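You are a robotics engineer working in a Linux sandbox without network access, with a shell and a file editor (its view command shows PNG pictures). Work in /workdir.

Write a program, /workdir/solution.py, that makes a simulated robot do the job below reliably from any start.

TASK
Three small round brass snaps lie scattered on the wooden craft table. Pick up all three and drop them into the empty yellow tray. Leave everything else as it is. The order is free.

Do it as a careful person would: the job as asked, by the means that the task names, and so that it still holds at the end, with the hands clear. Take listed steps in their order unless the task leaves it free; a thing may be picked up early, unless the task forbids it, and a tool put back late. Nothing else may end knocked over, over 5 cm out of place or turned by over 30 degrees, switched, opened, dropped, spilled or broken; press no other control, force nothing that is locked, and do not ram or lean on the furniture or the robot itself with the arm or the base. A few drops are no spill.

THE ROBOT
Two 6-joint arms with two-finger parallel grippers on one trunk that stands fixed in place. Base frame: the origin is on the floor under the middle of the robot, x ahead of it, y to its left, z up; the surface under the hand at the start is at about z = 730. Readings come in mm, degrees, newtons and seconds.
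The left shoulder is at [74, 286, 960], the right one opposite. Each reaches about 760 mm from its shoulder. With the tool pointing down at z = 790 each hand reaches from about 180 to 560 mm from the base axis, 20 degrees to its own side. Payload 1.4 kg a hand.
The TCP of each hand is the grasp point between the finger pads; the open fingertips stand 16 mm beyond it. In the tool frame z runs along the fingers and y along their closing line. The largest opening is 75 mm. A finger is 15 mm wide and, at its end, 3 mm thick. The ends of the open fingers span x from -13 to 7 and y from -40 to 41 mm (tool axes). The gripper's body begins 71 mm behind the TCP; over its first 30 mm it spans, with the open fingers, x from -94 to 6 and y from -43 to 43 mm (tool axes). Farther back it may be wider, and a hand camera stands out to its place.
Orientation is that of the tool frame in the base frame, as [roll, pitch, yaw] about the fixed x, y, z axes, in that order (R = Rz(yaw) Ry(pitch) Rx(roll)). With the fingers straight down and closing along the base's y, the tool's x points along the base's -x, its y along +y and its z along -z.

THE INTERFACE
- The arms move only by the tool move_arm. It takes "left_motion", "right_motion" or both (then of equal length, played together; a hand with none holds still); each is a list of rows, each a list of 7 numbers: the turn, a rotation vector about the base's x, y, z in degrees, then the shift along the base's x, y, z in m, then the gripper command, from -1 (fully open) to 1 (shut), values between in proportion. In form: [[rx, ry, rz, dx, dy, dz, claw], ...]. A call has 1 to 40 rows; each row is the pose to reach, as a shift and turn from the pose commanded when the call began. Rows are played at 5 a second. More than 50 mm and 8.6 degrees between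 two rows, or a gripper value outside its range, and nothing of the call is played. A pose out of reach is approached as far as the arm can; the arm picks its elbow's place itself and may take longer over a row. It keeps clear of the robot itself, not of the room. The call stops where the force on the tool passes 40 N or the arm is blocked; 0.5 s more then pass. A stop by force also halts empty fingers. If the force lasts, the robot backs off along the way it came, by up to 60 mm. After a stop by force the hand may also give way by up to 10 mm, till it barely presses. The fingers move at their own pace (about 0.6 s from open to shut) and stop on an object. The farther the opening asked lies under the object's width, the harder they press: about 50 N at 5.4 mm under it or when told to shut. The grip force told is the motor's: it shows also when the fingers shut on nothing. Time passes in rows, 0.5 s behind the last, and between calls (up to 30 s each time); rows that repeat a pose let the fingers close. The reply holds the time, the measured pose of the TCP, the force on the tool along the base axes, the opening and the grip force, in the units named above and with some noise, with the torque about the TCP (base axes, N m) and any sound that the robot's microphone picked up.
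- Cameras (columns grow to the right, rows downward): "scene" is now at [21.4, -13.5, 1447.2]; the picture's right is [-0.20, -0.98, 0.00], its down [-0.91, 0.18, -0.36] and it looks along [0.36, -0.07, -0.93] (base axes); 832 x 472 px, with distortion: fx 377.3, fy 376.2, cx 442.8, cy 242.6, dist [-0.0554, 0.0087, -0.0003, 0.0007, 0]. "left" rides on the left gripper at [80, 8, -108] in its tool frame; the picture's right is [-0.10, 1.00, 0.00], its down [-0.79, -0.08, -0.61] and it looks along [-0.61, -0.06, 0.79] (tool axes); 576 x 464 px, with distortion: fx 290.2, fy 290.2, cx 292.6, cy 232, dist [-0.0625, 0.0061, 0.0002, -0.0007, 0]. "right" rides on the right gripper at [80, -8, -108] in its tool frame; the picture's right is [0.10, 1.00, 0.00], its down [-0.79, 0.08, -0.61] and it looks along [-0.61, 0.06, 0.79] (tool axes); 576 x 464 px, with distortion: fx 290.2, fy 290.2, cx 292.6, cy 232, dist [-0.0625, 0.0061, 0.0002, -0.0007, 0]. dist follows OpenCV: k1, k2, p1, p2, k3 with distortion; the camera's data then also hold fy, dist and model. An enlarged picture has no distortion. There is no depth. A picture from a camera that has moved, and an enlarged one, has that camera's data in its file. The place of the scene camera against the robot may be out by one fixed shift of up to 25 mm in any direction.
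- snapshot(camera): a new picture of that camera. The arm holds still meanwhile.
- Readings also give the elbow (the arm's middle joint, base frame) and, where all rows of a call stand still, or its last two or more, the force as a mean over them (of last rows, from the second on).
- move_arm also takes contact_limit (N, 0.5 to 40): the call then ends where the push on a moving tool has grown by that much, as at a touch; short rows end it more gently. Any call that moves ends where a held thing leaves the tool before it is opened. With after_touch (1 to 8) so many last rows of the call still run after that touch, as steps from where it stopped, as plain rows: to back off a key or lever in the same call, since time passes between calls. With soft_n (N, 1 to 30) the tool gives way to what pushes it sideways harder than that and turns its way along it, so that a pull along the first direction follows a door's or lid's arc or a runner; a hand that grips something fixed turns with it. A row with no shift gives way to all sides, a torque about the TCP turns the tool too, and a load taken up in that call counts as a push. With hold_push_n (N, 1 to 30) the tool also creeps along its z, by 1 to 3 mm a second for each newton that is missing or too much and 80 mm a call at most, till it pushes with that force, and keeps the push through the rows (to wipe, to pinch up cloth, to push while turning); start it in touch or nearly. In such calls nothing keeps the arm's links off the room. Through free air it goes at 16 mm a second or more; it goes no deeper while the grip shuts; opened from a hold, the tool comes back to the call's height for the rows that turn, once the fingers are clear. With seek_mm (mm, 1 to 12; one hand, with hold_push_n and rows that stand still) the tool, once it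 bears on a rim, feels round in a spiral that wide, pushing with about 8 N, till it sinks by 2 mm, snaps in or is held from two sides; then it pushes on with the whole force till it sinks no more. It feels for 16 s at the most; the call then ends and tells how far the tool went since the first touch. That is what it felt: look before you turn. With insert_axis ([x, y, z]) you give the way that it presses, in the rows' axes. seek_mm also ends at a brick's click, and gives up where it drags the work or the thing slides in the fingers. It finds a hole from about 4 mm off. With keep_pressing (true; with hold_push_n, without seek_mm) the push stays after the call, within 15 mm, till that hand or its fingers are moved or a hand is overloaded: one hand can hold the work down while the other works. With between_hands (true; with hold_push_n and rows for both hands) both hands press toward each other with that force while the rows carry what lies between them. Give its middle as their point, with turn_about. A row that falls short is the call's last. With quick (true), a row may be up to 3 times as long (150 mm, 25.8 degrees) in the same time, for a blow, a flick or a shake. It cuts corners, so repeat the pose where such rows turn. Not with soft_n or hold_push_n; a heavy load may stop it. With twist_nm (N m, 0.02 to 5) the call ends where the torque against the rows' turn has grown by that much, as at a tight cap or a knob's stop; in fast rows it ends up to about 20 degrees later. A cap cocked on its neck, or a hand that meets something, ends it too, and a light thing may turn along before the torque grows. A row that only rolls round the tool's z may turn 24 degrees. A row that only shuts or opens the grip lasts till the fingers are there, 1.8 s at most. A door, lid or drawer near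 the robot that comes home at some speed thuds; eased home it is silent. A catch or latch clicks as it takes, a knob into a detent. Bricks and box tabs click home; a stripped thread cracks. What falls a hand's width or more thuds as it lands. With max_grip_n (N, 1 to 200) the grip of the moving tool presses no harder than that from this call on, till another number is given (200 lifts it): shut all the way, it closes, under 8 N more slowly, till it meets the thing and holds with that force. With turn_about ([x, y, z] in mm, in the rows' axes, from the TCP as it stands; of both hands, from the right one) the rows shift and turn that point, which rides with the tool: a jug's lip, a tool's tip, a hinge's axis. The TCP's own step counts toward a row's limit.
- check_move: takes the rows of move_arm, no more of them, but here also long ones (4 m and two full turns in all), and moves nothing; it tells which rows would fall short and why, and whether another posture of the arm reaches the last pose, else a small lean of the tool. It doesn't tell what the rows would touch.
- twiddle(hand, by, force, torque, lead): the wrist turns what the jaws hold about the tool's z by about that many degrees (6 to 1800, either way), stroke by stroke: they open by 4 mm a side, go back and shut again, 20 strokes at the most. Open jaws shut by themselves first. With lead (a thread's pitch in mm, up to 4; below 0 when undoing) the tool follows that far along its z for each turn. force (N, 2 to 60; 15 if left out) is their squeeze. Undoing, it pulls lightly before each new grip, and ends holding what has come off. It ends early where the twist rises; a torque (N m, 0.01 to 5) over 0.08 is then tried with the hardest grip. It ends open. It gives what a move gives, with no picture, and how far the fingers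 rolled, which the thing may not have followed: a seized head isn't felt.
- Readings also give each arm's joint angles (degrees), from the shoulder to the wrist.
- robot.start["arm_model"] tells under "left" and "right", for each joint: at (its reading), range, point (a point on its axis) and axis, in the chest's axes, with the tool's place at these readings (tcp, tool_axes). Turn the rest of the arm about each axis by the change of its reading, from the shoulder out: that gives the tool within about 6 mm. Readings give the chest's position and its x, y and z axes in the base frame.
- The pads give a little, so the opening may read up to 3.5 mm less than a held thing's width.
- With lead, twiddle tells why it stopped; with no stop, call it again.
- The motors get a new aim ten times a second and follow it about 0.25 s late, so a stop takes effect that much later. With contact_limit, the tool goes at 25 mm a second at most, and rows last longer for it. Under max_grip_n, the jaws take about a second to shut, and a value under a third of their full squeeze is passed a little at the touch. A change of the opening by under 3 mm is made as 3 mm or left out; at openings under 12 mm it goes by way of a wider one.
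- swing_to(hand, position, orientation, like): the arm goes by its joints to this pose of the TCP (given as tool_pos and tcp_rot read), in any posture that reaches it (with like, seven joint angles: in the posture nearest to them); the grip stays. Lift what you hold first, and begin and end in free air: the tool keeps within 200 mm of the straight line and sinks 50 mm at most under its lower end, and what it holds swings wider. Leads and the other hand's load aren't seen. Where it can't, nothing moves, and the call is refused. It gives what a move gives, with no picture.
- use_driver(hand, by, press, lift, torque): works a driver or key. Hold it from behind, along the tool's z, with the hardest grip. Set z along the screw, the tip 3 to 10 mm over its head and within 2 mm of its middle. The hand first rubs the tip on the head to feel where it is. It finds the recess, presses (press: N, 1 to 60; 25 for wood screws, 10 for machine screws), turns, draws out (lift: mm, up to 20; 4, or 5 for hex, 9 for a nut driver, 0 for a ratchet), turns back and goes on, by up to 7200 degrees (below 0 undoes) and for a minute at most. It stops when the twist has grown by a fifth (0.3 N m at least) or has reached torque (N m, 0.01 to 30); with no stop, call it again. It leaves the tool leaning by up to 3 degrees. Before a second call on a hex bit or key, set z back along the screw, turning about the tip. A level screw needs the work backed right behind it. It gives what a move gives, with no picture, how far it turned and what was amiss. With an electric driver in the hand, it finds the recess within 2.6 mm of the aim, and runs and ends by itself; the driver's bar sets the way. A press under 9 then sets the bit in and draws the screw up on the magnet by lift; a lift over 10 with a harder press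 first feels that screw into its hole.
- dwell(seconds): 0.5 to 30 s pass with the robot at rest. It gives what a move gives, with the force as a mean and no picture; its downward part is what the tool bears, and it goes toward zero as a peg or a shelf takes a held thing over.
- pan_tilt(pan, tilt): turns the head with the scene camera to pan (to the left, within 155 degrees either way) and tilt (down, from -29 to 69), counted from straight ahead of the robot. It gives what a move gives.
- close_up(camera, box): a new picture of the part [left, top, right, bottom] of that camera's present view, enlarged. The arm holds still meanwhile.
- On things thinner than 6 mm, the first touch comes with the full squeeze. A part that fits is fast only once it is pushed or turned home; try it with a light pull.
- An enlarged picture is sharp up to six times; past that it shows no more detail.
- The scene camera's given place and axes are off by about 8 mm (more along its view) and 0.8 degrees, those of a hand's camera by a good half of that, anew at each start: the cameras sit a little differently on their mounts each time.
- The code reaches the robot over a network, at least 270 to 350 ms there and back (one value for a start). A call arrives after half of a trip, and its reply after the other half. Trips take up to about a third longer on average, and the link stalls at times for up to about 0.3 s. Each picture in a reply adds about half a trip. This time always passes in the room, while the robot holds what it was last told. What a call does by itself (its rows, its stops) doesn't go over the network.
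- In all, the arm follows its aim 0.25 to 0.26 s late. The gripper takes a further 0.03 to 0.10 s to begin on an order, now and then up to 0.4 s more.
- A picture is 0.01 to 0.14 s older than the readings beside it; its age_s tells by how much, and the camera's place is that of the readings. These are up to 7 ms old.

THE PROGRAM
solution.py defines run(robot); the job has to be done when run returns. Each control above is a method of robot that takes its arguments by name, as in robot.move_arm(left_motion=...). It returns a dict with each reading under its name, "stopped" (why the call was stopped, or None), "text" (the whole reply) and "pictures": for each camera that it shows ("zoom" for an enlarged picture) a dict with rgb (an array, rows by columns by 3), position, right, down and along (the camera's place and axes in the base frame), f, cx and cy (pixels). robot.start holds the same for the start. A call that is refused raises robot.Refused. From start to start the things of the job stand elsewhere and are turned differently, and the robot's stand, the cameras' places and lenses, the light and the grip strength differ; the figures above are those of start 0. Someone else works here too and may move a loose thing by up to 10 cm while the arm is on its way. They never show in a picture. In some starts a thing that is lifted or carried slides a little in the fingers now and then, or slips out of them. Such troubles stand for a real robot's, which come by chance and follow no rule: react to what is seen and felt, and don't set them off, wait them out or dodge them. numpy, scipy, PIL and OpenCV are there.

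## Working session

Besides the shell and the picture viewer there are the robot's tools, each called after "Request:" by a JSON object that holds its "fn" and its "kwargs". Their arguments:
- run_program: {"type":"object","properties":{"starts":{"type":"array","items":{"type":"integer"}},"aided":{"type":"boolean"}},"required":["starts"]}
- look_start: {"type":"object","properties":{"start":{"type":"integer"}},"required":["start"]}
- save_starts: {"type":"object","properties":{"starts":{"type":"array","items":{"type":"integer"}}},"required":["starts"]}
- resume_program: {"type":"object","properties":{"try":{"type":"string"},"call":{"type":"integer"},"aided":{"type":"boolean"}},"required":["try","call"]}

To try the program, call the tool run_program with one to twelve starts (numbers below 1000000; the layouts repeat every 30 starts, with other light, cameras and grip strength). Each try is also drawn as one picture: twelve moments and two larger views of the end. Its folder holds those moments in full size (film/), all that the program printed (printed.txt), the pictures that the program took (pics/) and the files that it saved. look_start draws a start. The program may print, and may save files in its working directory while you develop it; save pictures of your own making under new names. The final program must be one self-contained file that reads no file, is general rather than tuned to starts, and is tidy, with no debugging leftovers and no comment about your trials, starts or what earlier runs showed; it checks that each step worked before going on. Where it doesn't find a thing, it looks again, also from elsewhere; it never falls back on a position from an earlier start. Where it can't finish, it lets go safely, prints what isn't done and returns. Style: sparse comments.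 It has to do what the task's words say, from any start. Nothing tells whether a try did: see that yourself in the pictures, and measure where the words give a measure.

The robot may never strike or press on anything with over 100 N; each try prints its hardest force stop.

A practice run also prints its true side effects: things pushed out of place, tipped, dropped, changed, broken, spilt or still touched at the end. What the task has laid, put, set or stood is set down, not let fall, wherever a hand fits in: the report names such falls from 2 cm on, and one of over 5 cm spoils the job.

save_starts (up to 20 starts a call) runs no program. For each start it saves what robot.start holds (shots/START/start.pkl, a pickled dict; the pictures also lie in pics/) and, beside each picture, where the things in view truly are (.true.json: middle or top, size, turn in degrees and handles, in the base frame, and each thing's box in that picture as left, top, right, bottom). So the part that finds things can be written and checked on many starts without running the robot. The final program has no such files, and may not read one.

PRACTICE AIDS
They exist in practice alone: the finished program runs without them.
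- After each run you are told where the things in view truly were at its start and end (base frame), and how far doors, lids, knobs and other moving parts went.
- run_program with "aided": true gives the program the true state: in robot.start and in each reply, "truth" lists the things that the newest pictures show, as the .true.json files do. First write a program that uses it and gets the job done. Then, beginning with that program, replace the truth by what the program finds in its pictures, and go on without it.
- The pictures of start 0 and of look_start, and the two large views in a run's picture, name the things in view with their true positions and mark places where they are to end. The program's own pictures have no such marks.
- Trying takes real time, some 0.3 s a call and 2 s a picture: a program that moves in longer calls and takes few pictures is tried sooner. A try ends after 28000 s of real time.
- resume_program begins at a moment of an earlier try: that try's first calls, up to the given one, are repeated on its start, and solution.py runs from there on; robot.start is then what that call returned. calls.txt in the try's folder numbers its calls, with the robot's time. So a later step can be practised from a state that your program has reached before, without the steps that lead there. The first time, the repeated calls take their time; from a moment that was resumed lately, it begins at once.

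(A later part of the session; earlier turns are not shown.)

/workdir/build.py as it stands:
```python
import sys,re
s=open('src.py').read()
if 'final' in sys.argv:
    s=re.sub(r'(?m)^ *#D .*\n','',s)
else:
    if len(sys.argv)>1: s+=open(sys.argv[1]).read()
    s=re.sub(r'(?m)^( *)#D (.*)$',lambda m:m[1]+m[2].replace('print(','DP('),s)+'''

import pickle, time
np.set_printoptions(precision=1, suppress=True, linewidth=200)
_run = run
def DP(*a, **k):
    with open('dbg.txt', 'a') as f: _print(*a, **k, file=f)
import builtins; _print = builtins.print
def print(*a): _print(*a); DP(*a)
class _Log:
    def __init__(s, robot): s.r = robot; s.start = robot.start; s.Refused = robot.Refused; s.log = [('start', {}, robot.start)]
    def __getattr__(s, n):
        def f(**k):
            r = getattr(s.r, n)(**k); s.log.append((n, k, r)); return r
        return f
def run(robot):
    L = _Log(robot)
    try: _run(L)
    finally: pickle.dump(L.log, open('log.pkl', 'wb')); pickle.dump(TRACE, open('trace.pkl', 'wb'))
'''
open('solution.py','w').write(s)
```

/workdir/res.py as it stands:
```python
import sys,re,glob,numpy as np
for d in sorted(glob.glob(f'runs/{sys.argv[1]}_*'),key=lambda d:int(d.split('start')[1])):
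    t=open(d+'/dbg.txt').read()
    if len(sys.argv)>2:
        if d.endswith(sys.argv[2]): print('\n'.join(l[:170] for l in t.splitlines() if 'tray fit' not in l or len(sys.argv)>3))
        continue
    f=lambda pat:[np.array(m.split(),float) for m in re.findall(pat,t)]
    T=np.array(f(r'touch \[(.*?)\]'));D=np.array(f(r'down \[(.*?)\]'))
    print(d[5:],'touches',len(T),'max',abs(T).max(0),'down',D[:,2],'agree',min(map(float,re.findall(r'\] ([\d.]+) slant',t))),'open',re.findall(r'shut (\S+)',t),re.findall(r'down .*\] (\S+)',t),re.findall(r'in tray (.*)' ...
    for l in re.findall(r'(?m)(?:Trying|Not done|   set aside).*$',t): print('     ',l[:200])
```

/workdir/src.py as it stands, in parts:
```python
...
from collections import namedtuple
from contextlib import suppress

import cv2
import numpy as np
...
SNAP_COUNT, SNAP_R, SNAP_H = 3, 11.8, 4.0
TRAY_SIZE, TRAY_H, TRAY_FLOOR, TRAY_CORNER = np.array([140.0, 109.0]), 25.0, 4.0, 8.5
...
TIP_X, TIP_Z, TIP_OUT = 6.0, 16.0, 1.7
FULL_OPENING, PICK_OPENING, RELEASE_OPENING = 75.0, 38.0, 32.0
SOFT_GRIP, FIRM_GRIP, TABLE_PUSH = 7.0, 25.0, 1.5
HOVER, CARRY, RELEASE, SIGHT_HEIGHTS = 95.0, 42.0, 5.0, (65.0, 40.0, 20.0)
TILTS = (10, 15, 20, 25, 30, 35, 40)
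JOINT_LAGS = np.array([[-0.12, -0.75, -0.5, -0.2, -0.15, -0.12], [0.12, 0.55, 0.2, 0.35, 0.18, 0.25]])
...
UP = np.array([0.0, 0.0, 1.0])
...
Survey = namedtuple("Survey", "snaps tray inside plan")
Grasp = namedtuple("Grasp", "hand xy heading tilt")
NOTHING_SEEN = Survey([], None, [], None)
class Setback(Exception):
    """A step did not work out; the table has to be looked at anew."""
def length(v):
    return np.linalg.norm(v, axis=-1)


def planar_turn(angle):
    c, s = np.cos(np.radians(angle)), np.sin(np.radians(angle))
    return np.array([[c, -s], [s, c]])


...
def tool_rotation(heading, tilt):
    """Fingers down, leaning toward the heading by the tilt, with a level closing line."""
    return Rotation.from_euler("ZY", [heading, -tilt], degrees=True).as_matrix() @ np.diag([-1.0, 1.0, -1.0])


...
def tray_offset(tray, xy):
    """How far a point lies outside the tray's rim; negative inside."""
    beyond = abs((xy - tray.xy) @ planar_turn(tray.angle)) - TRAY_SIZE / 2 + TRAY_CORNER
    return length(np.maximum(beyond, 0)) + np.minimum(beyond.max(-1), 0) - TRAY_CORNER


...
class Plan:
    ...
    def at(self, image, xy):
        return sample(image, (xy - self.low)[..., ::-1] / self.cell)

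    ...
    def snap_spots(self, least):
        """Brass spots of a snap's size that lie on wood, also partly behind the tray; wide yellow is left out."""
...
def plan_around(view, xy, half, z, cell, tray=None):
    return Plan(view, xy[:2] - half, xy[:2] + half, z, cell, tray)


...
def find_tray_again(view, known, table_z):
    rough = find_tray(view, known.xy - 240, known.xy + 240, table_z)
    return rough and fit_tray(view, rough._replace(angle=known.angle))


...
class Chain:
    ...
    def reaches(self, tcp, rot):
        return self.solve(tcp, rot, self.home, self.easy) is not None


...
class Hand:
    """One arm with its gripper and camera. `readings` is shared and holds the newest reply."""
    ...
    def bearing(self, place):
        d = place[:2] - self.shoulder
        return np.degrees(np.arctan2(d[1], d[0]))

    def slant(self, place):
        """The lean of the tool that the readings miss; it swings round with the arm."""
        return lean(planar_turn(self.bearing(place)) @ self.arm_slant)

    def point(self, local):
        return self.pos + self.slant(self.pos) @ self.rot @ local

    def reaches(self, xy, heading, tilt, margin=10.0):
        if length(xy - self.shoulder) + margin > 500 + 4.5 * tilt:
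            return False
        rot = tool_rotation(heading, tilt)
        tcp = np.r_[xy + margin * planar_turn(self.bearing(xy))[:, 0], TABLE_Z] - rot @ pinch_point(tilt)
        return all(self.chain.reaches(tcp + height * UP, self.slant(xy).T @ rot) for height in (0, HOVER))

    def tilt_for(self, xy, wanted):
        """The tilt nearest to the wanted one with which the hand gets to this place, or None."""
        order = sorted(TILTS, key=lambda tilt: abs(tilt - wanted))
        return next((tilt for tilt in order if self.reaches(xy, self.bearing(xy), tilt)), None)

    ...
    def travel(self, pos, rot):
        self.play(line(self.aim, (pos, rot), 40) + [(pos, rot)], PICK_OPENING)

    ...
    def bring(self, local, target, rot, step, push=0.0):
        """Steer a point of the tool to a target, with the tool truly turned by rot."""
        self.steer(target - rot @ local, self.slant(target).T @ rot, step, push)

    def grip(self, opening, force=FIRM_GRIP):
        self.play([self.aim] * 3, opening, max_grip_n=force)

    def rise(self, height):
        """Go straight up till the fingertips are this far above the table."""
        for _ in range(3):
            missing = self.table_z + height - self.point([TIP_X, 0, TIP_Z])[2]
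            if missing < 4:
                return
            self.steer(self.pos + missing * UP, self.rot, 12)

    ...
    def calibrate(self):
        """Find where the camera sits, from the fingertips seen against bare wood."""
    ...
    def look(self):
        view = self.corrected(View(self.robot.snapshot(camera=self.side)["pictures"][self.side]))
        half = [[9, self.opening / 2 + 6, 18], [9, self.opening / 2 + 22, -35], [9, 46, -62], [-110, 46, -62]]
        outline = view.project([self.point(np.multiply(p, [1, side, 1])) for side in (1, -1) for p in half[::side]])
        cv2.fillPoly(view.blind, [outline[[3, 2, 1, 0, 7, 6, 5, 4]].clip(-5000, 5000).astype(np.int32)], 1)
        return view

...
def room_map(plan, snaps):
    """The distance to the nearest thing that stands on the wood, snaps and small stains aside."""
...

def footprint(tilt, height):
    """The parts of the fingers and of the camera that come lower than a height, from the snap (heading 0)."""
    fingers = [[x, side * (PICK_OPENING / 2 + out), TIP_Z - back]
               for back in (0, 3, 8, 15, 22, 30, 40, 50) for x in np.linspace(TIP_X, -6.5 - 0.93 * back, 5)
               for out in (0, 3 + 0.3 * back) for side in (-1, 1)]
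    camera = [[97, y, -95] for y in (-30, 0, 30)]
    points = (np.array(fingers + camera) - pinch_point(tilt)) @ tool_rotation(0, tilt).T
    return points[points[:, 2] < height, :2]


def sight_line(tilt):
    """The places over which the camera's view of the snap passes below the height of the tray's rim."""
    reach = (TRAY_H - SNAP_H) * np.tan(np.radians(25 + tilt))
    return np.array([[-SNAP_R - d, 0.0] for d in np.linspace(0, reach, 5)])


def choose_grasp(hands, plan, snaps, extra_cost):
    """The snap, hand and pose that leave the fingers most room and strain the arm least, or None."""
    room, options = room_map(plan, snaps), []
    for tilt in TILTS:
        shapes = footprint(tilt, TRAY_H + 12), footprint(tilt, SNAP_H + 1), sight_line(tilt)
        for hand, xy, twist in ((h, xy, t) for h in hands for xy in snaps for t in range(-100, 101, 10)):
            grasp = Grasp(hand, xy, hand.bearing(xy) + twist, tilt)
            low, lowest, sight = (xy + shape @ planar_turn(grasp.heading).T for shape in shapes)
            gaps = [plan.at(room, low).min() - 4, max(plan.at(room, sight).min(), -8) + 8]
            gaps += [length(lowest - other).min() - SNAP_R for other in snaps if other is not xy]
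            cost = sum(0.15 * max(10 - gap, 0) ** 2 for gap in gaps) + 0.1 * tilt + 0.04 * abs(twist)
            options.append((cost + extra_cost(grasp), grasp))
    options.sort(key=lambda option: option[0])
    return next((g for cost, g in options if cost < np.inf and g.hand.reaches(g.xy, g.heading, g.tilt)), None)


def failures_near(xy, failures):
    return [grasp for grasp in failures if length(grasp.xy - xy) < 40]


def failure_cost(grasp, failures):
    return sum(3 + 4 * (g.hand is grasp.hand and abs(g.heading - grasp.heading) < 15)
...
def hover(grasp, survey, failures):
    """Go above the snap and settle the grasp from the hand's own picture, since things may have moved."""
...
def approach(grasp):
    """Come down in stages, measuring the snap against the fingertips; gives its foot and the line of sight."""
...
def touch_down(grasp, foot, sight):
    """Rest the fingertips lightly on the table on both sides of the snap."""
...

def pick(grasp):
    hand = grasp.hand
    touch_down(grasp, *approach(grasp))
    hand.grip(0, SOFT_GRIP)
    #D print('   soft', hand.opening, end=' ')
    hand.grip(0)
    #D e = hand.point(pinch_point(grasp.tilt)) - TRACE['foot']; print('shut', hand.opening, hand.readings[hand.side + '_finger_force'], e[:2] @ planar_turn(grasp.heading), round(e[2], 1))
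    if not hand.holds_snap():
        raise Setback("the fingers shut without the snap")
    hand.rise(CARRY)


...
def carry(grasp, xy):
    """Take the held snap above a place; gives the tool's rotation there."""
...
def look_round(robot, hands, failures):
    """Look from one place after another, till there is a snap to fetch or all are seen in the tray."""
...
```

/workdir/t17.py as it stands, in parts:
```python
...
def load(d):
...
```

```bash
cd /workdir && for s in 28 101 105 108; do echo == $s; python3 res.py 016 start$s | grep -E "survey|grasp|->|Trying" | cut -c1-150; done; python3 - <<'E'
import glob,re,numpy as np
# how far the snap is from the survey's place at hover, per try
for d in sorted(glob.glob('runs/01[126]_*')+glob.glob('runs/009_*')):
    t=open(d+'/dbg.txt').read()
    t=re.sub(r' *tray fit.*\n','',t)
    g=re.findall(r'grasp \w+ \[(.*?)\].*?-> \[(.*?)\]',t)
    e=[np.array(b.split(),float)-np.array(a.split(),float) for a,b in g]
    m=np.median(e,axis=0)
    print(d[5:],[int(np.linalg.norm(x-m)) for x in e],len(re.findall('Trying',t)),end=' | ')
E
```

```text
== 28
survey 0 [[488.0, -206.0], [426.5, 211.0], [531.5, -158.0]] 0
grasp left [426.5 211. ] 0 10 -> [422.5 200. ] 0 10
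survey 0 [[488.0, -206.0], [531.5, -158.0]] 1
grasp right [ 488. -206.] 0 10 -> [ 478. -219.] 0 10
survey 0 [[531.5, -158.0]] 2
grasp right [ 531.5 -158. ] 0 15 -> [ 527.5 -174. ] 0 10
survey 0 [] 3
== 101
survey 0 [[536.0, 247.0], [639.5, -200.0], [594.5, -282.5]] 0
grasp left [536. 247.] 0 10 -> [529. 255.] 0 10
survey 0 [[639.5, -200.0], [594.5, -282.5]] 1
grasp right [ 594.5 -282.5] 0 20 -> [ 605.5 -273.5] 0 25
survey 0 [[639.5, -200.0]] 2
grasp right [ 639.5 -200. ] 0 30 -> [ 635.5 -186. ] 0 25
Trying again: the snap has gone from under the hand
survey 0 [[644.0, -261.5]] 2
grasp right [ 644.  -261.5] 0 25 -> [ 640.  -249.5] 0 25
survey 0 [] 3
== 105
survey 0 [[461.0, -51.5], [474.5, -228.5], [431.0, 293.5]] 0
grasp left [431.  293.5] 0 10 -> [428.  282.5] 0 10
Trying again: the snap has gone from under the hand
survey 0 [[460.5, -51.5], [474.5, -228.5], [426.5, 352.0]] 0
grasp left [426.5 352. ] 0 10 -> [425.5 340. ] 0 10
survey 0 [[461.0, -51.5], [474.5, -228.5]] 1
grasp right [ 474.5 -228.5] 0 10 -> [ 473.5 -240.5] 0 10
survey 0 [[461.0, -51.5]] 2
grasp right [461.  -51.5] 0 10 -> [464.  -66.5] 0 10
survey 0 [] 3
== 108
survey 0 [[518.5, -197.5], [411.5, -225.5], [581.0, 202.0]] 0
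grasp right [ 411.5 -225.5] 0 10 -> [ 416.5 -204.5] 0 10
Trying again: the snap has gone from under the hand
survey 0 [[518.5, -197.5], [440.0, -279.5], [581.0, 202.0]] 0
grasp right [ 440.  -279.5] 0 10 -> [ 444.  -259.5] 0 10
survey 0 [[518.5, -197.5], [581.0, 202.0]] 1
grasp right [ 518.5 -197.5] 0 10 -> [ 519.5 -175.5] 0 10
survey 0 [[581.0, 203.5]] 2
grasp left [581.  203.5] 0 20 -> [589.  214.5] 0 20
survey 0 [] 3Traceback (most recent call last):
  File "<stdin>", line 4, in <module>
FileNotFoundError: [Errno 2] No such file or directory: 'runs/009_start1/dbg.txt'
```

```bash
cd /workdir && cp src.py src_v3.py && python3 - <<'E'
s=open('src.py').read()
def rep(a,b):
    global s
    assert s.count(a)==1,(a,s.count(a))
    s=s.replace(a,b)
rep('from contextlib import suppress\n','from contextlib import suppress\nfrom itertools import product\n')
rep('SOFT_GRIP, FIRM_GRIP, TABLE_PUSH = 7.0, 25.0, 1.5\n','SOFT_GRIP, FIRM_GRIP, TABLE_PUSH = 7.0, 25.0, 1.5\nSLIDE_LENGTH, SLIDE_PUSH, SLIDE_COST = 30.0, 3.0, 25.0\n')
rep('"hand xy heading tilt")','"hand xy heading tilt slide")')
rep('''def footprint(tilt, height):''','''def way_out(plan, room, xy):
    shifts = np.array([SLIDE_LENGTH * planar_turn(angle)[0] for angle in range(0, 360, 15)])
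    return shifts[plan.at(room, xy + shifts).argmax()]


def footprint(tilt, opening, height):''')
rep('side * (PICK_OPENING / 2 + out), TIP_Z - back]','side * (opening / 2 + out), TIP_Z - back]')
a=s.index('def choose_grasp'); b=s.index('def failures_near')
s=s[:a]+'''def choose_grasp(hands, plan, snaps, extra_cost):
    """The snap, hand and pose that leave the fingers most room and strain the arm least, or None.

    Where the open fingers do not fit beside a snap, the shut ones are to slide it into the open first.
    """
    room, options = room_map(plan, snaps), []
    for xy, tilt, opening in product(snaps, TILTS, (PICK_OPENING, 0)):
        shapes = footprint(tilt, opening, TRAY_H + 12), footprint(tilt, opening, SNAP_H + 1), sight_line(tilt)
        slide = None if opening else way_out(plan, room, xy)
        for hand, twist in product(hands, range(-100, 101, 10)):
            grasp = Grasp(hand, xy, hand.bearing(xy) + twist, tilt, slide)
            low, lowest, sight = (xy + shape @ planar_turn(grasp.heading).T for shape in shapes)
            gaps = [plan.at(room, low).min() - 4, max(plan.at(room, sight).min(), -8) + 8]
            gaps += [length(lowest - other).min() - SNAP_R for other in snaps if other is not xy]
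            cost = sum(0.15 * max(10 - gap, 0) ** 2 for gap in gaps) + 0.1 * tilt + 0.04 * abs(twist)
            options.append((cost + SLIDE_COST * (not opening) + extra_cost(grasp), grasp))
    options.sort(key=lambda option: option[0])
    return next((g for cost, g in options if cost < np.inf and g.hand.reaches(g.xy, g.heading, g.tilt)), None)


'''+s[b:]
rep('''def pick(grasp):''','''def slide_clear(grasp):
    """Draw the snap into the open under the shut fingertips."""
    hand, rot, tip = grasp.hand, tool_rotation(grasp.heading, grasp.tilt), np.array([TIP_X, 0, TIP_Z])
    hand.grip(0, SOFT_GRIP)
    top = approach(grasp)[0] + SNAP_H * UP
    hand.bring(tip, top + 6 * UP, rot, 5)
    hand.bring(tip, top, rot, 2, TABLE_PUSH)
    #D print('   on top', hand.point(tip) - top, grasp.slide)
    if hand.point(tip)[2] > top[2] + 9:
        raise Setback("the fingers met something above the snap")
    hand.bring(tip, top + np.r_[grasp.slide, -2], rot, 3, SLIDE_PUSH)
    #D print('   slid', hand.point(tip) - top, hand.readings[hand.side + '_contact_force'])
    hand.rise(CARRY)


def pick(grasp):''')
rep('''        pick(grasp)
        deliver(grasp, survey)
''','''        if grasp.slide is not None:
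            return slide_clear(grasp)
        pick(grasp)
        deliver(grasp, survey)
''')
open('src.py','w').write(s)
E
cat > exp4.py <<'E'


_deliver = deliver
STATE = {'n': 0}
def deliver(grasp, survey):
    STATE['n'] += 1
    hand = grasp.hand
    if STATE['n'] == 1:
        rng = STATE['rng'] = np.random.default_rng(int(abs(survey.tray.xy[0]) * 1000))
    rng = STATE['rng']
    if STATE['n'] in (1, 3, 5):
        xy = survey.tray.xy - 25 * planar_turn(hand.bearing(survey.tray.xy))[:, 0]
        carry(grasp, xy)
        view = hand.look()
        tray = find_tray_again(view, survey.tray, hand.table_z)
        for _ in range(50):
            a = rng.uniform(-70, 70)
            gap = rng.uniform(1, 6)
            ray = tray.xy + np.arange(0, 150, .5)[:, None] * planar_turn(a)[:, 0]
            xy = ray[np.argmin(abs(tray_offset(tray, ray) - SNAP_R - gap))]
            if hand.tilt_for(xy, 10) and xy[0] < 590 and all(length(xy - o) > 45 for o in survey.snaps if length(o - grasp.xy) > 40): break
        carry(grasp, xy)
        hand.grip(RELEASE_OPENING)
        raise Setback(f"TEST dropped at {xy} direction {a:.0f} gap {gap:.0f}")
    return _deliver(grasp, survey)
E
python3 build.py exp4.py && python3 -c "import solution"
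```

```text
(no output)
```

Request:
{"fn": "run_program", "kwargs": {"starts": [13,16,12]}}

```text
start 13: the program ran to its end; ended at 791 s after 383 calls; force stops 0; side effects: none; picture: runs/017_start13/film.png
truly, at the start (base frame, mm): brass snap middle [470.0, 166.0, 732.0], turned 57.0 degrees; badge tray middle [481.0, 52.0, 742.0], turned 29.0 degrees; brass snap middle [532.0, -142.0, 732.0], turned -36.0 degrees; brass snap middle [422.0, -162.0, 732.0], turned 84.0 degrees; thread cone middle [730.0, 600.0, 762.0], turned 0.0 degrees
truly, at the end (base frame, mm): brass snap middle [467.0, 27.0, 736.0], turned -38.0 degrees; badge tray middle [481.0, 52.0, 742.0], turned 29.0 degrees; brass snap middle [555.0, 13.0, 732.0], turned -38.0 degrees; brass snap middle [577.0, 90.0, 732.0], turned 104.0 degrees
Trying again: TEST dropped at [558.3  90.9] direction 22 gap 3
Trying again: TEST dropped at [554.   17.9] direction -29 gap 6
Trying again: the fingers shut without the snap
Trying again: the snap has gone from under the hand
Trying again: the snap has gone from under the hand
Not done: only 1 of the 3 snaps are seen in the tray.

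start 16: the program ran to its end; ended at 742 s after 409 calls; force stops 0; side effects: none; picture: runs/017_start16/film.png
truly, at the start (base frame, mm): brass snap middle [544.0, 66.0, 732.0], turned -51.0 degrees; badge tray middle [497.0, -70.0, 742.0], turned -64.0 degrees; brass snap middle [588.0, -230.0, 732.0], turned 173.0 degrees; brass snap middle [544.0, -264.0, 732.0], turned -61.0 degrees; pin back middle [676.0, -284.0, 736.0], turned 0.0 degrees; pin back middle [675.0, -215.0, 736.0], turned 0.0 degrees
truly, at the end (base frame, mm): brass snap middle [493.0, -38.0, 736.0], turned -31.0 degrees; badge tray middle [482.0, -59.0, 742.0], turned -82.0 degrees; brass snap middle [503.0, -84.0, 736.0], turned 149.0 degrees; brass snap middle [473.0, -59.0, 736.0], turned -37.0 degrees; thread cone middle [680.0, 550.0, 762.0], turned 0.0 degrees; leather tag middle [681.0, -510.0, 731.0], turned 8.0 degrees; leather tag middle [681.0, -455.0, 731.0], turned 4.0 degrees; leather tag middle [681.0, -400.0, 731.0], turned 0.0 degrees; full bobbin middle [695.0, 418.0, 740.0], turned 0.0 degrees; empty bobbin middle [695.0, 370.0, 740.0], turned 0.0 degrees; embroidery hoop middle [500.0, 850.0, 736.0], turned 0.0 degrees
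truly, parts that move: badge press ram slides from 0 (shut) to 36 (open) mm: -0 at the start, -0 to -0 on the way, -0 at the end; badge press die table slides from 0 (shut) to 100 (open) mm: 0 at the start, 0 to 0 on the way, 0 at the end
Trying again: TEST dropped at [579.5 -80.8] direction -7 gap 1
Trying again: TEST dropped at [539.9  -2.4] direction 61 gap 5
Trying again: the snap has gone from under the hand
Trying again: the snap has gone from under the hand
Trying again: TEST dropped at [546.  -12.1] direction 51 gap 5
Trying again: the snap has gone from under the hand
Trying again: the snap has gone from under the hand
Trying again: the snap has gone from under the hand
Trying again: the snap has gone from under the hand
Trying again: the snap has gone from under the hand
Trying again: the snap has gone from under the hand
Trying again: the fingers shut without the snap
Done: the snaps are in the tray.

start 12: the program ran to its end; ended at 838 s after 409 calls; force stops 0; side effects: none; picture: runs/017_start12/film.png
truly, at the start (base frame, mm): brass snap middle [386.0, 127.0, 732.0], turned -13.0 degrees; badge tray middle [508.0, 27.0, 742.0], turned 77.0 degrees; brass snap middle [532.0, -206.0, 732.0], turned 101.0 degrees; brass snap middle [541.0, -174.0, 732.0], turned -5.0 degrees; badge shell middle [676.0, 166.0, 736.0], turned 0.0 degrees; badge shell middle [675.0, 235.0, 736.0], turned 0.0 degrees; plotter pen middle [700.0, 0.0, 763.0], turned 0.0 degrees
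truly, at the end (base frame, mm): brass snap middle [575.0, -18.0, 732.0], turned -3.0 degrees; badge tray middle [508.0, 27.0, 742.0], turned 77.0 degrees; brass snap middle [572.0, -52.0, 732.0], turned -124.0 degrees; brass snap middle [516.0, 0.0, 736.0], turned -18.0 degrees; leather tag middle [681.0, -460.0, 731.0], turned 8.0 degrees; thread cone middle [680.0, 600.0, 762.0], turned 0.0 degrees; full bobbin middle [695.0, 468.0, 740.0], turned 0.0 degrees; leather tag middle [681.0, -405.0, 731.0], turned 4.0 degrees; empty bobbin middle [695.0, 420.0, 740.0], turned 0.0 degrees; label roll middle [690.0, -630.0, 758.0], turned 0.0 degrees; empty bobbin middle [696.0, 373.0, 740.0], turned 0.0 degrees; leather tag middle [681.0, -350.0, 731.0], turned 0.0 degrees
truly, parts that move: badge press ram slides from 0 (shut) to 36 (open) mm: -0 at the start, -0 to -0 on the way, -0 at the end; badge press die table slides from 0 (shut) to 100 (open) mm: 0 at the start, 0 to 0 on the way, 0 at the end
Trying again: TEST dropped at [571.6 -22.3] direction -36 gap 6
Trying again: TEST dropped at [563.1 -52.3] direction -55 gap 3
Trying again: the fingers shut without the snap
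Not done: only 1 of the 3 snaps are seen in the tray.
```

```bash
cd /workdir && python3 res.py 017 start12 | grep -v -E "in tray|shift|over tray|sight (65|40)" | head -75 | cut -c1-130
```

```text
survey 0 [[401.0, 133.5], [558.5, -164.0], [549.5, -197.0]] 0
grasp left [401.  133.5] 0 10 -> [383.  120.5] 0 10
   sight 20.0 1 [385.3 124.  732.9] 1.0 slant [2.  0.7]
   touch [ 0.7 -0.6  1.4] [3.8, -1.8, 4.4]
   soft 22.0 shut 21.9 22.6 [ 0.9 -2. ] 1.5
Trying again: TEST dropped at [571.6 -22.3] direction -36 gap 6
survey 0 [[589.0, -10.5], [549.5, -195.5], [558.5, -164.0]] 0
grasp right [ 549.5 -195.5] 30 15 -> [ 532.5 -176.5] 30 10
   sight 20.0 1 [ 542.8 -178.   731.8] 1.0 slant [-0.4 -4.4]
   touch [-1.  -0.7  0.9] [7.3, 2.5, 2.3]
   soft 23.0 shut 22.6 22.1 [-0.4 -0.9] 0.8
   down [0.8 0.3 7.9] 22.6
survey 0 [[589.0, -10.5], [549.5, -195.5]] 1
grasp right [ 549.5 -195.5] 0 15 -> [ 532.5 -207.5] 0 15
   sight 20.0 1 [ 533.3 -209.5  730.7] 1.0 slant [-0.8 -4.5]
   touch [0.2 0.9 0.2] [-1.5, -0.2, 4.2]
   soft 23.2 shut 22.6 21.8 [ 0.6 -0.2] 0.2
Trying again: TEST dropped at [563.1 -52.3] direction -55 gap 3
survey 0 [[580.0, -58.5], [588.0, -10.5]] 1
-> [568.  -67.5] 50 40
   sight 20.0 1 [564.  -73.2 728.3] 0.98 slant [-1.5 -5. ]
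   touch [-0.7  0.2  0. ] [-3.4, -0.4, 4.1]
   soft 0.0 shut 0.0 14.7 [-1.5 -0.3] 0.2
Trying again: the fingers shut without the snap
survey 0 [[575.0, -45.0], [589.0, -7.0]] 1
-> [563. -57.] 30 40
   sight 20.0 1 [564.1 -61.4 726.3] 0.93 slant [-1.5 -4.8]
   on top [ 0.8 -0.8 -0.1] [ 26. -15.]
   slid [ 24.4 -15.2  -3.6] [2.8, 1.1, 2.7]
survey 0 [[577.0, -44.0], [589.0, -7.0]] 1
-> [565. -55.] 50 40
   sight 20.0 1 [564.6 -60.9 728.3] 0.99 slant [-1.5 -4.9]
   on top [-0.3 -1.3  0. ] [ 26. -15.]
   slid [ 24.6 -15.7  -3.3] [-4.3, -0.1, 3.1]
survey 0 [[577.0, -45.0], [589.0, -7.0]] 1
-> [564. -55.] 50 40
   sight 20.0 1 [564.9 -61.  728.2] 0.96 slant [-1.5 -5. ]
   on top [-0.2 -0.5  0.4] [ 26. -15.]
   slid [ 24.9 -15.6  -3.2] [-1.9, 0.3, 4.0]
survey 0 [[578.0, -45.0], [589.0, -7.0]] 1
-> [566. -56.] 30 35
   sight 20.0 1 [566.7 -61.5 727.1] 0.97 slant [-1.5 -5.3]
   on top [-0.4 -0.6  0.3] [ 26. -15.]
   slid [ 24.4 -15.9  -3.3] [0.1, 0.3, 2.8]
survey 0 [[578.0, -45.0], [589.0, -7.0]] 1
-> [567. -55.] 30 35
   sight 20.0 1 [567.4 -61.  727.2] 0.97 slant [-1.7 -4.7]
   on top [ 0.8 -1.1  0.4] [29.  -7.8]
   slid [27.1 -8.6 -3.4] [-4.8, -0.7, 4.0]
survey 0 [[583.0, -45.0], [589.0, -7.0]] 1
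-> [569. -54.] 30 35
   sight 20.0 1 [568.5 -60.2 727.8] 0.97 slant [-1.5 -4.9]
   on top [-0.5 -0.8 -0.2] [ 26. -15.]
   slid [ 23.8 -16.4  -3.9] [-11.2, -2.9, 3.0]
survey 0 [[580.0, -44.0], [589.0, -7.0]] 1
-> [569. -59.] 30 40
   sight 20.0 1 [568.6 -58.7 726.1] 0.97 slant [-1.6 -4.7]
   on top [ 0.3 -1.8  0.1] [ 26. -15.]
   slid [ 24.3 -16.4  -3.6] [-0.6, -0.1, 4.6]
survey 0 [[581.0, -44.0], [589.0, -7.0]] 1
-> [569. -58.] 30 35
   sight 20.0 1 [569.  -57.4 727.5] 0.97 slant [-1.5 -5.4]
   on top [ 2.3 -0.5  0.3] [ 26. -15.]
   slid [ 25.2 -15.5  -3.7] [-1.8, -0.3, 3.0]
survey 0 [[581.0, -44.0], [589.0, -7.0]] 1
-> [571. -56.] 30 35
   sight 20.0 1 [570.1 -59.7 727.1] 0.97 slant [-1.6 -5.2]
   on top [ 0.4 -0.3  0.2] [ 26. -15.]
   slid [ 24.5 -15.7  -3.2] [-5.4, -2.7, 4.1]
survey 0 [[582.0, -44.0], [589.0, -7.0]] 1
-> [573. -55.] 30 35
   sight 20.0 1 [569.5 -58.3 727.6] 0.97 slant [-1.6 -4.8]
   on top [ 0.2 -1.4 -0.4] [ 26. -15.]
   slid [ 23.8 -16.3  -3.6] [3.4, 1.4, 3.9]
survey 0 [[582.0, -44.0], [589.0, -7.0]] 1
```

```bash
cd /workdir && cat mont.py; python3 - <<'E'
import pickle,numpy as np,cv2
L=pickle.load(open('runs/017_start12/log.pkl','rb'))
idx=[i for i,(n,k,r) in enumerate(L) if n=='close_up' and k['camera']=='right']
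print(idx)
for i,(n,k,r) in enumerate(L):
    if 88<i<125 and n=='move_arm': print(i,r['time_s'],r['right_tool_pos'],r['right_tcp_rot'],r['right_contact_force'],r['right_opening'])
ims=[cv2.resize(np.asarray(L[i][2]['pictures']['zoom']['rgb'],np.uint8),(420,340)) for i in idx[8:17]]
M=np.vstack([np.hstack(ims[j:j+3]) for j in (0,3,6)])
cv2.imwrite('/tmp/m.png',M[...,::-1])
E
```

```text
import cv2,sys,numpy as np
def mont(files,out,w=480,cols=4):
    ims=[]
    for f in files:
        im=cv2.imread(f) if isinstance(f,str) else f
        s=w/max(im.shape[:2]); im=cv2.resize(im,None,fx=s,fy=s,interpolation=cv2.INTER_AREA if s<1 else cv2.INTER_CUBIC)
        t=np.zeros((w,w,3),np.uint8); t[:im.shape[0],:im.shape[1]]=im[:w,:w]
        if isinstance(f,str): cv2.putText(t,f.split('/')[-1],(3,14),0,.5,(0,255,0),1)
        ims.append(t)
    while len(ims)%cols: ims.append(ims[0]*0)
    cv2.imwrite(out,np.vstack([np.hstack(ims[i:i+cols]) for i in range(0,len(ims),cols)]))
if __name__=='__main__': mont(sys.argv[4:],sys.argv[1],int(sys.argv[2]),int(sys.argv[3]))
[33, 35, 39, 41, 43, 63, 65, 67, 85, 87, 89, 104, 106, 108, 123, 125, 127, 142, 144, 146, 161, 163, 165, 180, 182, 184, 200, 202, 204, 220, 222, 224, 239, 241, 243, 259, 261, 263, 278, 280, 282, 298, 300, 302, 317, 319, 321, 336, 338, 340, 355, 357, 359, 375, 377, 379, 395, 397, 399]
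90 160.1 [563.3, -81.5, 752.0] [174.6, 37.6, -109.0] [0.4, 0.0, 1.3] 37.6
91 162.8 [561.1, -82.6, 740.5] [174.3, 37.6, -109.2] [-3.4, -0.4, 4.1] 37.6
92 166.5 [561.5, -83.5, 740.7] [174.0, 37.6, -109.3] [-2.4, -0.5, 2.7] 0.0
93 168.0 [561.5, -83.5, 740.7] [174.0, 37.6, -109.3] [-2.5, -0.6, 3.1] 0.0
94 169.7 [563.9, -83.8, 740.7] [174.8, 37.6, -108.9] [-3.2, -1.5, 2.8] 31.9
95 172.2 [564.4, -83.6, 808.8] [175.0, 37.7, -108.8] [1.8, 0.4, -1.9] 31.9
96 177.1 [320.8, -487.2, 935.2] [179.7, 0.3, 144.3] [-3.1, 3.2, -0.5] 38.0
100 185.5 [572.3, -56.1, 840.9] [175.3, 37.4, -117.1] [-4.9, -1.4, 0.1] 38.0
102 190.3 [572.1, -55.9, 840.8] [175.3, 37.4, -117.1] [-5.6, -1.4, 0.7] 0.0
103 192.7 [557.1, -65.2, 803.1] [175.1, 36.2, -127.3] [-1.7, -2.0, -0.4] 0.0
105 195.5 [559.5, -66.7, 780.2] [175.0, 36.2, -127.6] [-0.9, -0.1, 1.7] 0.0
107 198.0 [559.3, -68.3, 760.3] [175.1, 36.2, -127.5] [2.7, 1.9, 1.2] 0.0
109 200.7 [563.6, -64.5, 752.7] [175.7, 36.9, -126.8] [-5.0, -1.9, 2.1] 0.0
110 203.6 [561.6, -66.8, 742.3] [175.2, 36.5, -127.3] [-3.0, -0.6, 3.7] 0.0
111 207.8 [585.4, -81.2, 738.9] [174.8, 36.2, -127.4] [2.8, 1.1, 2.7] 0.0
112 209.9 [584.7, -80.7, 778.8] [174.7, 36.1, -127.3] [1.4, 0.2, -2.1] 0.0
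113 211.6 [585.1, -80.2, 779.5] [174.7, 36.1, -127.3] [-1.1, -0.5, -2.1] 31.9
114 213.6 [585.4, -80.0, 806.9] [174.6, 36.1, -127.3] [0.4, 0.4, -1.8] 31.9
115 218.1 [320.1, -488.9, 935.5] [179.8, 0.1, 144.3] [-3.3, 3.3, -1.7] 38.0
119 227.0 [575.7, -53.6, 840.0] [175.3, 37.7, -117.2] [-0.9, -0.5, 0.4] 38.0
121 232.1 [575.5, -53.9, 837.6] [175.4, 37.6, -117.1] [-2.9, -1.4, -0.1] 0.0
122 234.2 [561.8, -64.2, 804.6] [173.7, 37.7, -108.3] [3.4, 1.1, 1.6] 0.0
124 237.0 [562.5, -68.6, 782.2] [174.1, 37.7, -107.8] [-1.7, -1.3, 1.9] 0.0
```

View /tmp/m.png

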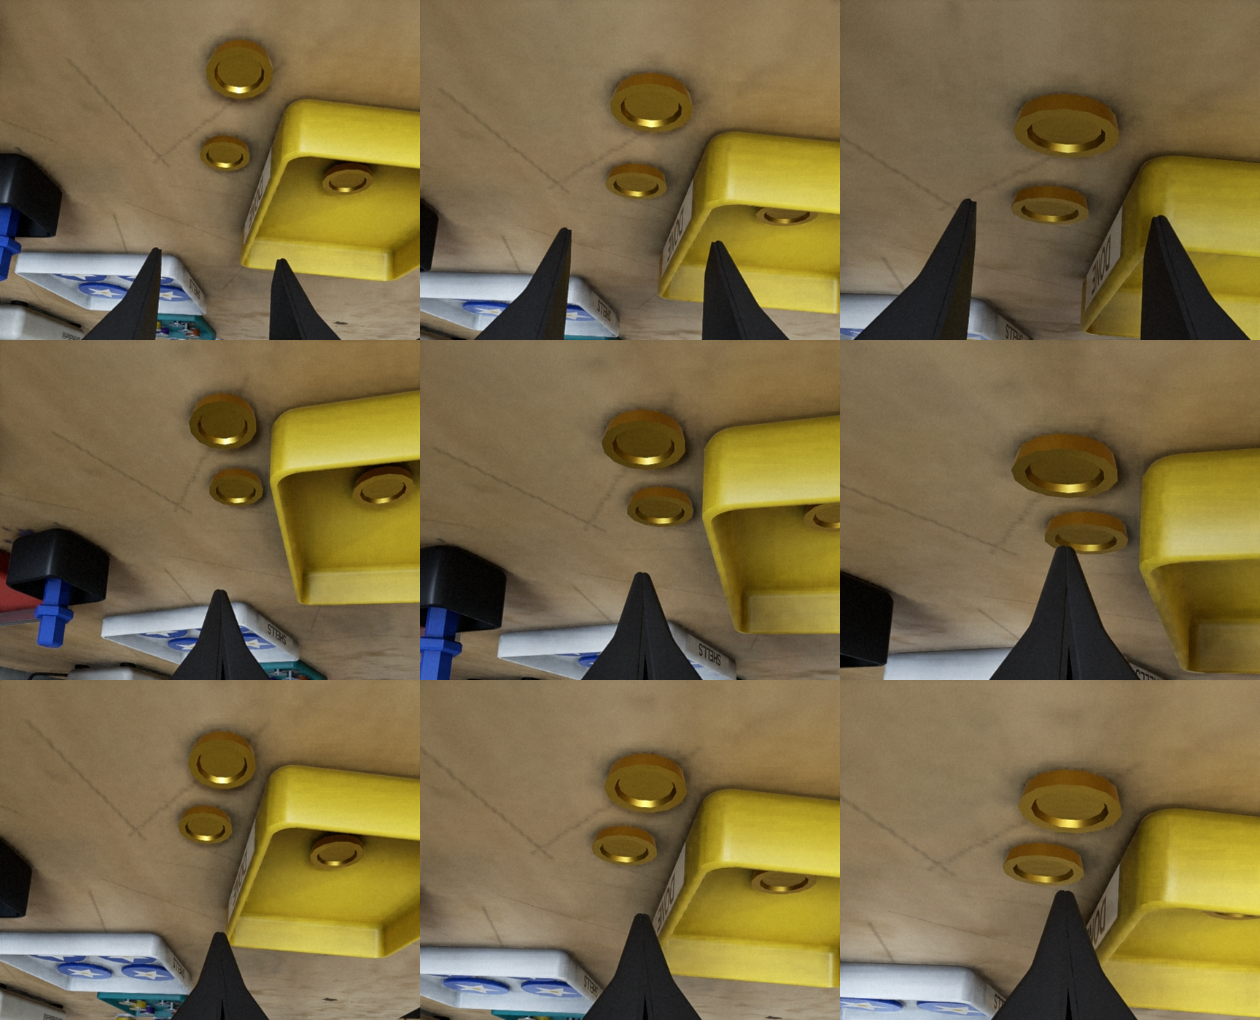

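```bash
cd /workdir && cp src.py src_slide.py && cp src_v3.py src.py && cat > exp5.py <<'E'


_pp = pinch_point
AHEAD = {'v': None}
def pinch_point(tilt):
    if AHEAD['v'] is None: return _pp(tilt)
    t = np.radians(tilt); a = AHEAD['v']
    return np.array([TIP_X - a * np.cos(t), 0.0, TIP_Z + a * np.sin(t)])

def run(robot):
    readings = dict(robot.start)
    hands = [Hand(robot, side, readings) for side in ("left", "right")]
    survey, grasp = look_round(robot, hands, [])
    hand = grasp.hand
    hand.calibrate()
    grasp = hover(grasp, survey, [])
    for tilt in (40, 30, 20):
        for ahead in (-5, -2.5, 0, 2.5, 5, 7.5, 10):
            AHEAD['v'] = ahead + (2.5 if tilt == 20 else 0)
            g = grasp._replace(tilt=tilt)
            rot = tool_rotation(g.heading, tilt)
            try:
                hand.travel(np.r_[g.xy, hand.table_z + 70] - rot @ pinch_point(tilt), hand.slant(g.xy).T @ rot)
                spots = plan_around(hand.look(), g.xy, 50, hand.table_z + SNAP_H, 1.0).snap_spots(0.3)
                g = g._replace(xy=min(spots, key=lambda p: length(p - g.xy)))
                foot, sight = approach(g)
                grasp = g._replace(xy=foot[:2])
                touch_down(g, foot, sight)
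                hand.grip(0, SOFT_GRIP); soft = hand.opening
                hand.grip(0); firm = hand.opening
                e = (hand.point(pinch_point(tilt)) - foot)[:2] @ planar_turn(g.heading)
                hand.rise(30); up = hand.opening
                DP('RESULT', tilt, AHEAD['v'], 'true ahead', round(AHEAD['v'] - e[0], 1), soft, firm, up)
                hand.bring(pinch_point(tilt), foot + 3 * UP, rot, 6)
                hand.grip(PICK_OPENING); hand.rise(40)
            except (Setback, ValueError) as t:
                DP('RESULT', tilt, ahead, 'trouble', t); hand.grip(PICK_OPENING); hand.rise(40)
E
python3 build.py exp5.py && python3 -c "import solution"
```

```text
(no output)
```

Request:
{"fn": "run_program", "kwargs": {"starts": [11,16,13]}}

```text
start 11: the program ran to its end; ended at 557 s after 349 calls; force stops 0; side effects: none; picture: runs/018_start11/film.png
truly, at the start (base frame, mm): brass snap middle [529.0, 256.0, 732.0], turned -87.0 degrees; badge tray middle [490.0, -69.0, 742.0], turned 38.0 degrees; brass snap middle [632.0, -193.0, 732.0], turned -91.0 degrees; brass snap middle [588.0, -275.0, 732.0], turned 170.0 degrees
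truly, at the end (base frame, mm): brass snap middle [540.0, 249.0, 732.0], turned -157.0 degrees; badge tray middle [490.0, -69.0, 742.0], turned 38.0 degrees; brass snap middle [632.0, -193.0, 732.0], turned -91.0 degrees; brass snap middle [588.0, -275.0, 732.0], turned 170.0 degrees; badge shell middle [725.0, 235.0, 736.0], turned 0.0 degrees; badge shell middle [726.0, 166.0, 736.0], turned 0.0 degrees; shell tray middle [760.0, 200.0, 740.0], turned -90.0 degrees; empty bobbin middle [746.0, 373.0, 740.0], turned 0.0 degrees; badge shell middle [796.0, 234.0, 736.0], turned 0.0 degrees; empty bobbin middle [745.0, 420.0, 740.0], turned 0.0 degrees; badge shell middle [795.0, 164.0, 736.0], turned 0.0 degrees; empty bobbin middle [795.0, 371.0, 740.0], turned 0.0 degrees; bobbin tray middle [770.0, 420.0, 737.0], turned -90.0 degrees; full bobbin middle [745.0, 468.0, 740.0], turned 0.0 degrees; full bobbin middle [796.0, 419.0, 740.0], turned 0.0 degrees; plotter pen middle [750.0, 0.0, 763.0], turned 0.0 degrees

start 16: the program ran to its end; ended at 533 s after 345 calls; force stops 0; side effects: none; picture: runs/018_start16/film.png
truly, at the start (base frame, mm): brass snap middle [544.0, 66.0, 732.0], turned -51.0 degrees; badge tray middle [497.0, -70.0, 742.0], turned -64.0 degrees; brass snap middle [588.0, -230.0, 732.0], turned 173.0 degrees; brass snap middle [544.0, -264.0, 732.0], turned -61.0 degrees; pin back middle [676.0, -284.0, 736.0], turned 0.0 degrees; pin back middle [675.0, -215.0, 736.0], turned 0.0 degrees
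truly, at the end (base frame, mm): brass snap middle [544.0, 66.0, 732.0], turned -51.0 degrees; badge tray middle [497.0, -70.0, 742.0], turned -64.0 degrees; brass snap middle [588.0, -230.0, 732.0], turned 173.0 degrees; brass snap middle [566.0, -269.0, 732.0], turned -71.0 degrees; pin back middle [676.0, -284.0, 736.0], turned 0.0 degrees; pin back middle [675.0, -215.0, 736.0], turned 0.0 degrees; pin back tray middle [710.0, -250.0, 740.0], turned -90.0 degrees; leather tag middle [681.0, -400.0, 731.0], turned 0.0 degrees; pin back middle [745.0, -286.0, 736.0], turned 0.0 degrees; pin back middle [746.0, -216.0, 736.0], turned 0.0 degrees; leather tag middle [681.0, -455.0, 731.0], turned 4.0 degrees; plotter pen middle [700.0, -50.0, 763.0], turned 0.0 degrees; pen cup middle [700.0, -50.0, 745.0], turned 0.0 degrees; leather tag middle [681.0, -510.0, 731.0], turned 8.0 degrees; thread cone middle [680.0, 550.0, 762.0], turned 0.0 degrees; badge shell middle [676.0, 116.0, 736.0], turned 0.0 degrees
truly, parts that move: badge press die table slides from 0 (shut) to 100 (open) mm: 0 at the start, 0 to 0 on the way, 0 at the end; badge press ram slides from 0 (shut) to 36 (open) mm: -0 at the start, -0 to -0 on the way, -0 at the end

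start 13: the program ran to its end; ended at 273 s after 174 calls; force stops 0; side effects: button on the floor; button was dropped, not set down; picture: runs/018_start13/film.png
truly, at the start (base frame, mm): brass snap middle [470.0, 166.0, 732.0], turned 57.0 degrees; badge tray middle [481.0, 52.0, 742.0], turned 29.0 degrees; brass snap middle [532.0, -142.0, 732.0], turned -36.0 degrees; brass snap middle [422.0, -162.0, 732.0], turned 84.0 degrees; thread cone middle [730.0, 600.0, 762.0], turned 0.0 degrees
truly, at the end (base frame, mm): brass snap middle [470.0, 166.0, 732.0], turned 57.0 degrees; badge tray middle [481.0, 52.0, 742.0], turned 29.0 degrees; brass snap middle [532.0, -142.0, 732.0], turned -36.0 degrees; brass snap middle [227.0, -218.0, 11.0], turned -20.0 degrees; pin back middle [725.0, -165.0, 736.0], turned 0.0 degrees; pin back middle [726.0, -234.0, 736.0], turned 0.0 degrees; pin back tray middle [760.0, -200.0, 740.0], turned -90.0 degrees; plotter pen middle [750.0, 0.0, 763.0], turned 0.0 degrees; pen cup middle [750.0, 0.0, 745.0], turned 0.0 degrees; leather tag middle [731.0, -350.0, 731.0], turned 0.0 degrees; pin back middle [796.0, -166.0, 736.0], turned 0.0 degrees; pin back middle [795.0, -236.0, 736.0], turned 0.0 degrees; leather tag middle [731.0, -405.0, 731.0], turned 4.0 degrees; leather tag middle [731.0, -460.0, 731.0], turned 8.0 degrees; badge shell middle [726.0, 166.0, 736.0], turned 0.0 degrees
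```

```bash
cd /workdir && paste <(grep RESULT runs/018_start11/dbg.txt | cut -c8-50) <(grep RESULT runs/018_start16/dbg.txt | cut -c8-50) <(grep RESULT runs/018_start13/dbg.txt | cut -c8-50) | column -t -s$'\t'
```

```text
bash: column: command not found
```

```bash
cd /workdir && paste <(grep RESULT runs/018_start11/dbg.txt | cut -c8-50| sed 's/true ahead //') <(grep RESULT runs/018_start16/dbg.txt | cut -c8-50| sed 's/true ahead //') <(grep RESULT runs/018_start13/dbg.txt | cut -c8-50| sed 's/true ahead //'); grep -v "tray fit" runs/018_start13/dbg.txt | head -60 | cut -c1-110 | grep -E "sight 20|touch|RESULT"
```

```text
40 -5 trouble the left arm was stopped: sto	40 -5 -5.2 21.5 21.2 21.2	40 -5 -3.6 21.8 21.2 21.2
40 -2.5 -0.5 22.8 22.4 22.4	40 -2.5 -2.4 21.8 21.2 21.2	40 -2.5 -1.1 21.8 21.2 21.2
40 0 trouble the left arm was stopped: stop	40 0 -1.2 21.8 21.2 21.2	40 0 0.7 21.5 21.2 21.2
40 2.5 trouble the left arm was stopped: st	40 2.5 2.8 21.8 21.2 21.2	40 2.5 2.7 21.8 21.2 21.2
40 5 5.3 21.8 21.1 21.1	40 5 5.0 21.5 21.2 21.2	40 5 5.9 21.5 21.2 21.2
40 7.5 trouble the left arm was stopped: st	40 7.5 6.6 21.5 21.2 21.2	40 7.5 trouble the right arm was stopped: s
40 10 9.6 0.0 0.0 0.0	40 10 9.7 0.0 0.0 0.0	40 10 12.1 0.0 0.0 0.0
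30 -5 -5.0 0.0 0.0 0.0	30 -5 -5.1 21.5 21.2 21.2	30 -5 trouble the right arm was stopped: st
30 -2.5 -2.0 22.4 21.1 21.1	30 -2.5 -2.6 21.8 21.2 21.2	30 -2.5 trouble min() iterable argument is 
30 0 -0.1 21.4 21.1 21.1	30 0 -0.8 21.8 21.2 21.2	30 0 trouble min() iterable argument is emp
30 2.5 2.7 21.8 21.1 21.1	30 2.5 1.5 21.5 21.2 21.2	30 2.5 trouble min() iterable argument is e
30 5 4.7 21.8 21.1 21.1	30 5 4.3 21.8 21.2 21.2	30 5 trouble min() iterable argument is emp
30 7.5 8.6 21.4 21.1 21.1	30 7.5 6.2 21.5 21.2 21.2	30 7.5 trouble min() iterable argument is e
30 10 10.8 0.0 0.0 0.0	30 10 trouble the right arm was stopped: st	30 10 trouble min() iterable argument is em
20 -2.5 -2.4 21.8 21.1 21.1	20 -2.5 -3.3 21.8 21.2 21.2	20 -5 trouble min() iterable argument is em
20 0.0 0.0 21.8 21.1 21.1	20 0.0 -1.3 21.8 21.2 21.2	20 -2.5 trouble min() iterable argument is 
20 2.5 1.7 21.8 21.1 21.1	20 2.5 1.4 21.8 21.2 21.2	20 0 trouble min() iterable argument is emp
20 5.0 5.6 21.8 21.1 21.1	20 5.0 3.7 21.8 21.2 21.2	20 2.5 trouble min() iterable argument is e
20 7.5 7.7 21.8 21.1 21.1	20 7.5 7.1 21.5 21.2 21.2	20 5 trouble min() iterable argument is emp
20 10.0 10.6 21.8 21.1 21.1	20 10.0 8.5 21.5 21.2 21.2	20 7.5 trouble min() iterable argument is e
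20 10 trouble the left arm was stopped: sto	20 10 trouble the right arm was stopped: st	20 10 trouble min() iterable argument is em
   sight 20.0 1 [ 424.  -158.3  735.2] 0.95 slant [-0.7  0.9]
   touch [-1.8  0.4  0.7] [-2.8, -1.1, 6.4]
RESULT 40 -5 true ahead -3.6 21.8 21.2 21.2
   sight 20.0 1 [ 425.  -157.8  735.4] 0.95 slant [-0.6  0.9]
   touch [-1.7  0.2  0.5] [-1.7, -1.5, 3.5]
RESULT 40 -2.5 true ahead -1.1 21.8 21.2 21.2
   sight 20.0 1 [ 425.9 -157.5  735.5] 0.95 slant [-0.4  0.1]
   touch [-0.6 -0.9  0.3] [-1.9, -0.4, 6.3]
RESULT 40 0 true ahead 0.7 21.5 21.2 21.2
   sight 20.0 1 [ 424.5 -155.8  735.5] 0.95 slant [-0.6  0.8]
   touch [-0.4 -0.3  0.4] [-1.2, -0.7, 5.0]
RESULT 40 2.5 true ahead 2.7 21.8 21.2 21.2
   sight 20.0 1 [ 423.8 -156.8  735.6] 0.94 slant [-0.6  0.8]
   touch [-1.3  0.1  0. ] [-2.8, 0.4, 5.6]
RESULT 40 5 true ahead 5.9 21.5 21.2 21.2
   sight 20.0 1 [ 425.  -154.5  735.6] 0.95 slant [-0.6  0.9]
   touch [-0.9 -0.3  0.4] [-2.1, -1.4, 4.7]
RESULT 40 7.5 trouble the right arm was stopped: stopped in row 3 (right hand): the held thing left the tool; 
   sight 20.0 1 [ 437.6 -146.5  735.5] 0.95 slant [-0.4  1. ]
   touch [-2.  -0.3  0.4] [-1.4, -0.8, 6.0]
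RESULT 40 10 true ahead 12.1 0.0 0.0 0.0
   sight 20.0 1 [ 444.4 -144.   734.9] 0.98 slant [-1.   0.8]
   touch [ 0.3 -0.2  0.5] [-2.0, -0.4, 4.1]
RESULT 30 -5 trouble the right arm was stopped: stopped in row 3 (right hand): the held thing left the tool; t
RESULT 30 -2.5 trouble min() iterable argument is empty
RESULT 30 0 trouble min() iterable argument is empty
RESULT 30 2.5 trouble min() iterable argument is empty
RESULT 30 5 trouble min() iterable argument is empty
RESULT 30 7.5 trouble min() iterable argument is empty
RESULT 30 10 trouble min() iterable argument is empty
RESULT 20 -5 trouble min() iterable argument is empty
RESULT 20 -2.5 trouble min() iterable argument is empty
RESULT 20 0 trouble min() iterable argument is empty
RESULT 20 2.5 trouble min() iterable argument is empty
RESULT 20 5 trouble min() iterable argument is empty
RESULT 20 7.5 trouble min() iterable argument is empty
RESULT 20 10 trouble min() iterable argument is empty
```

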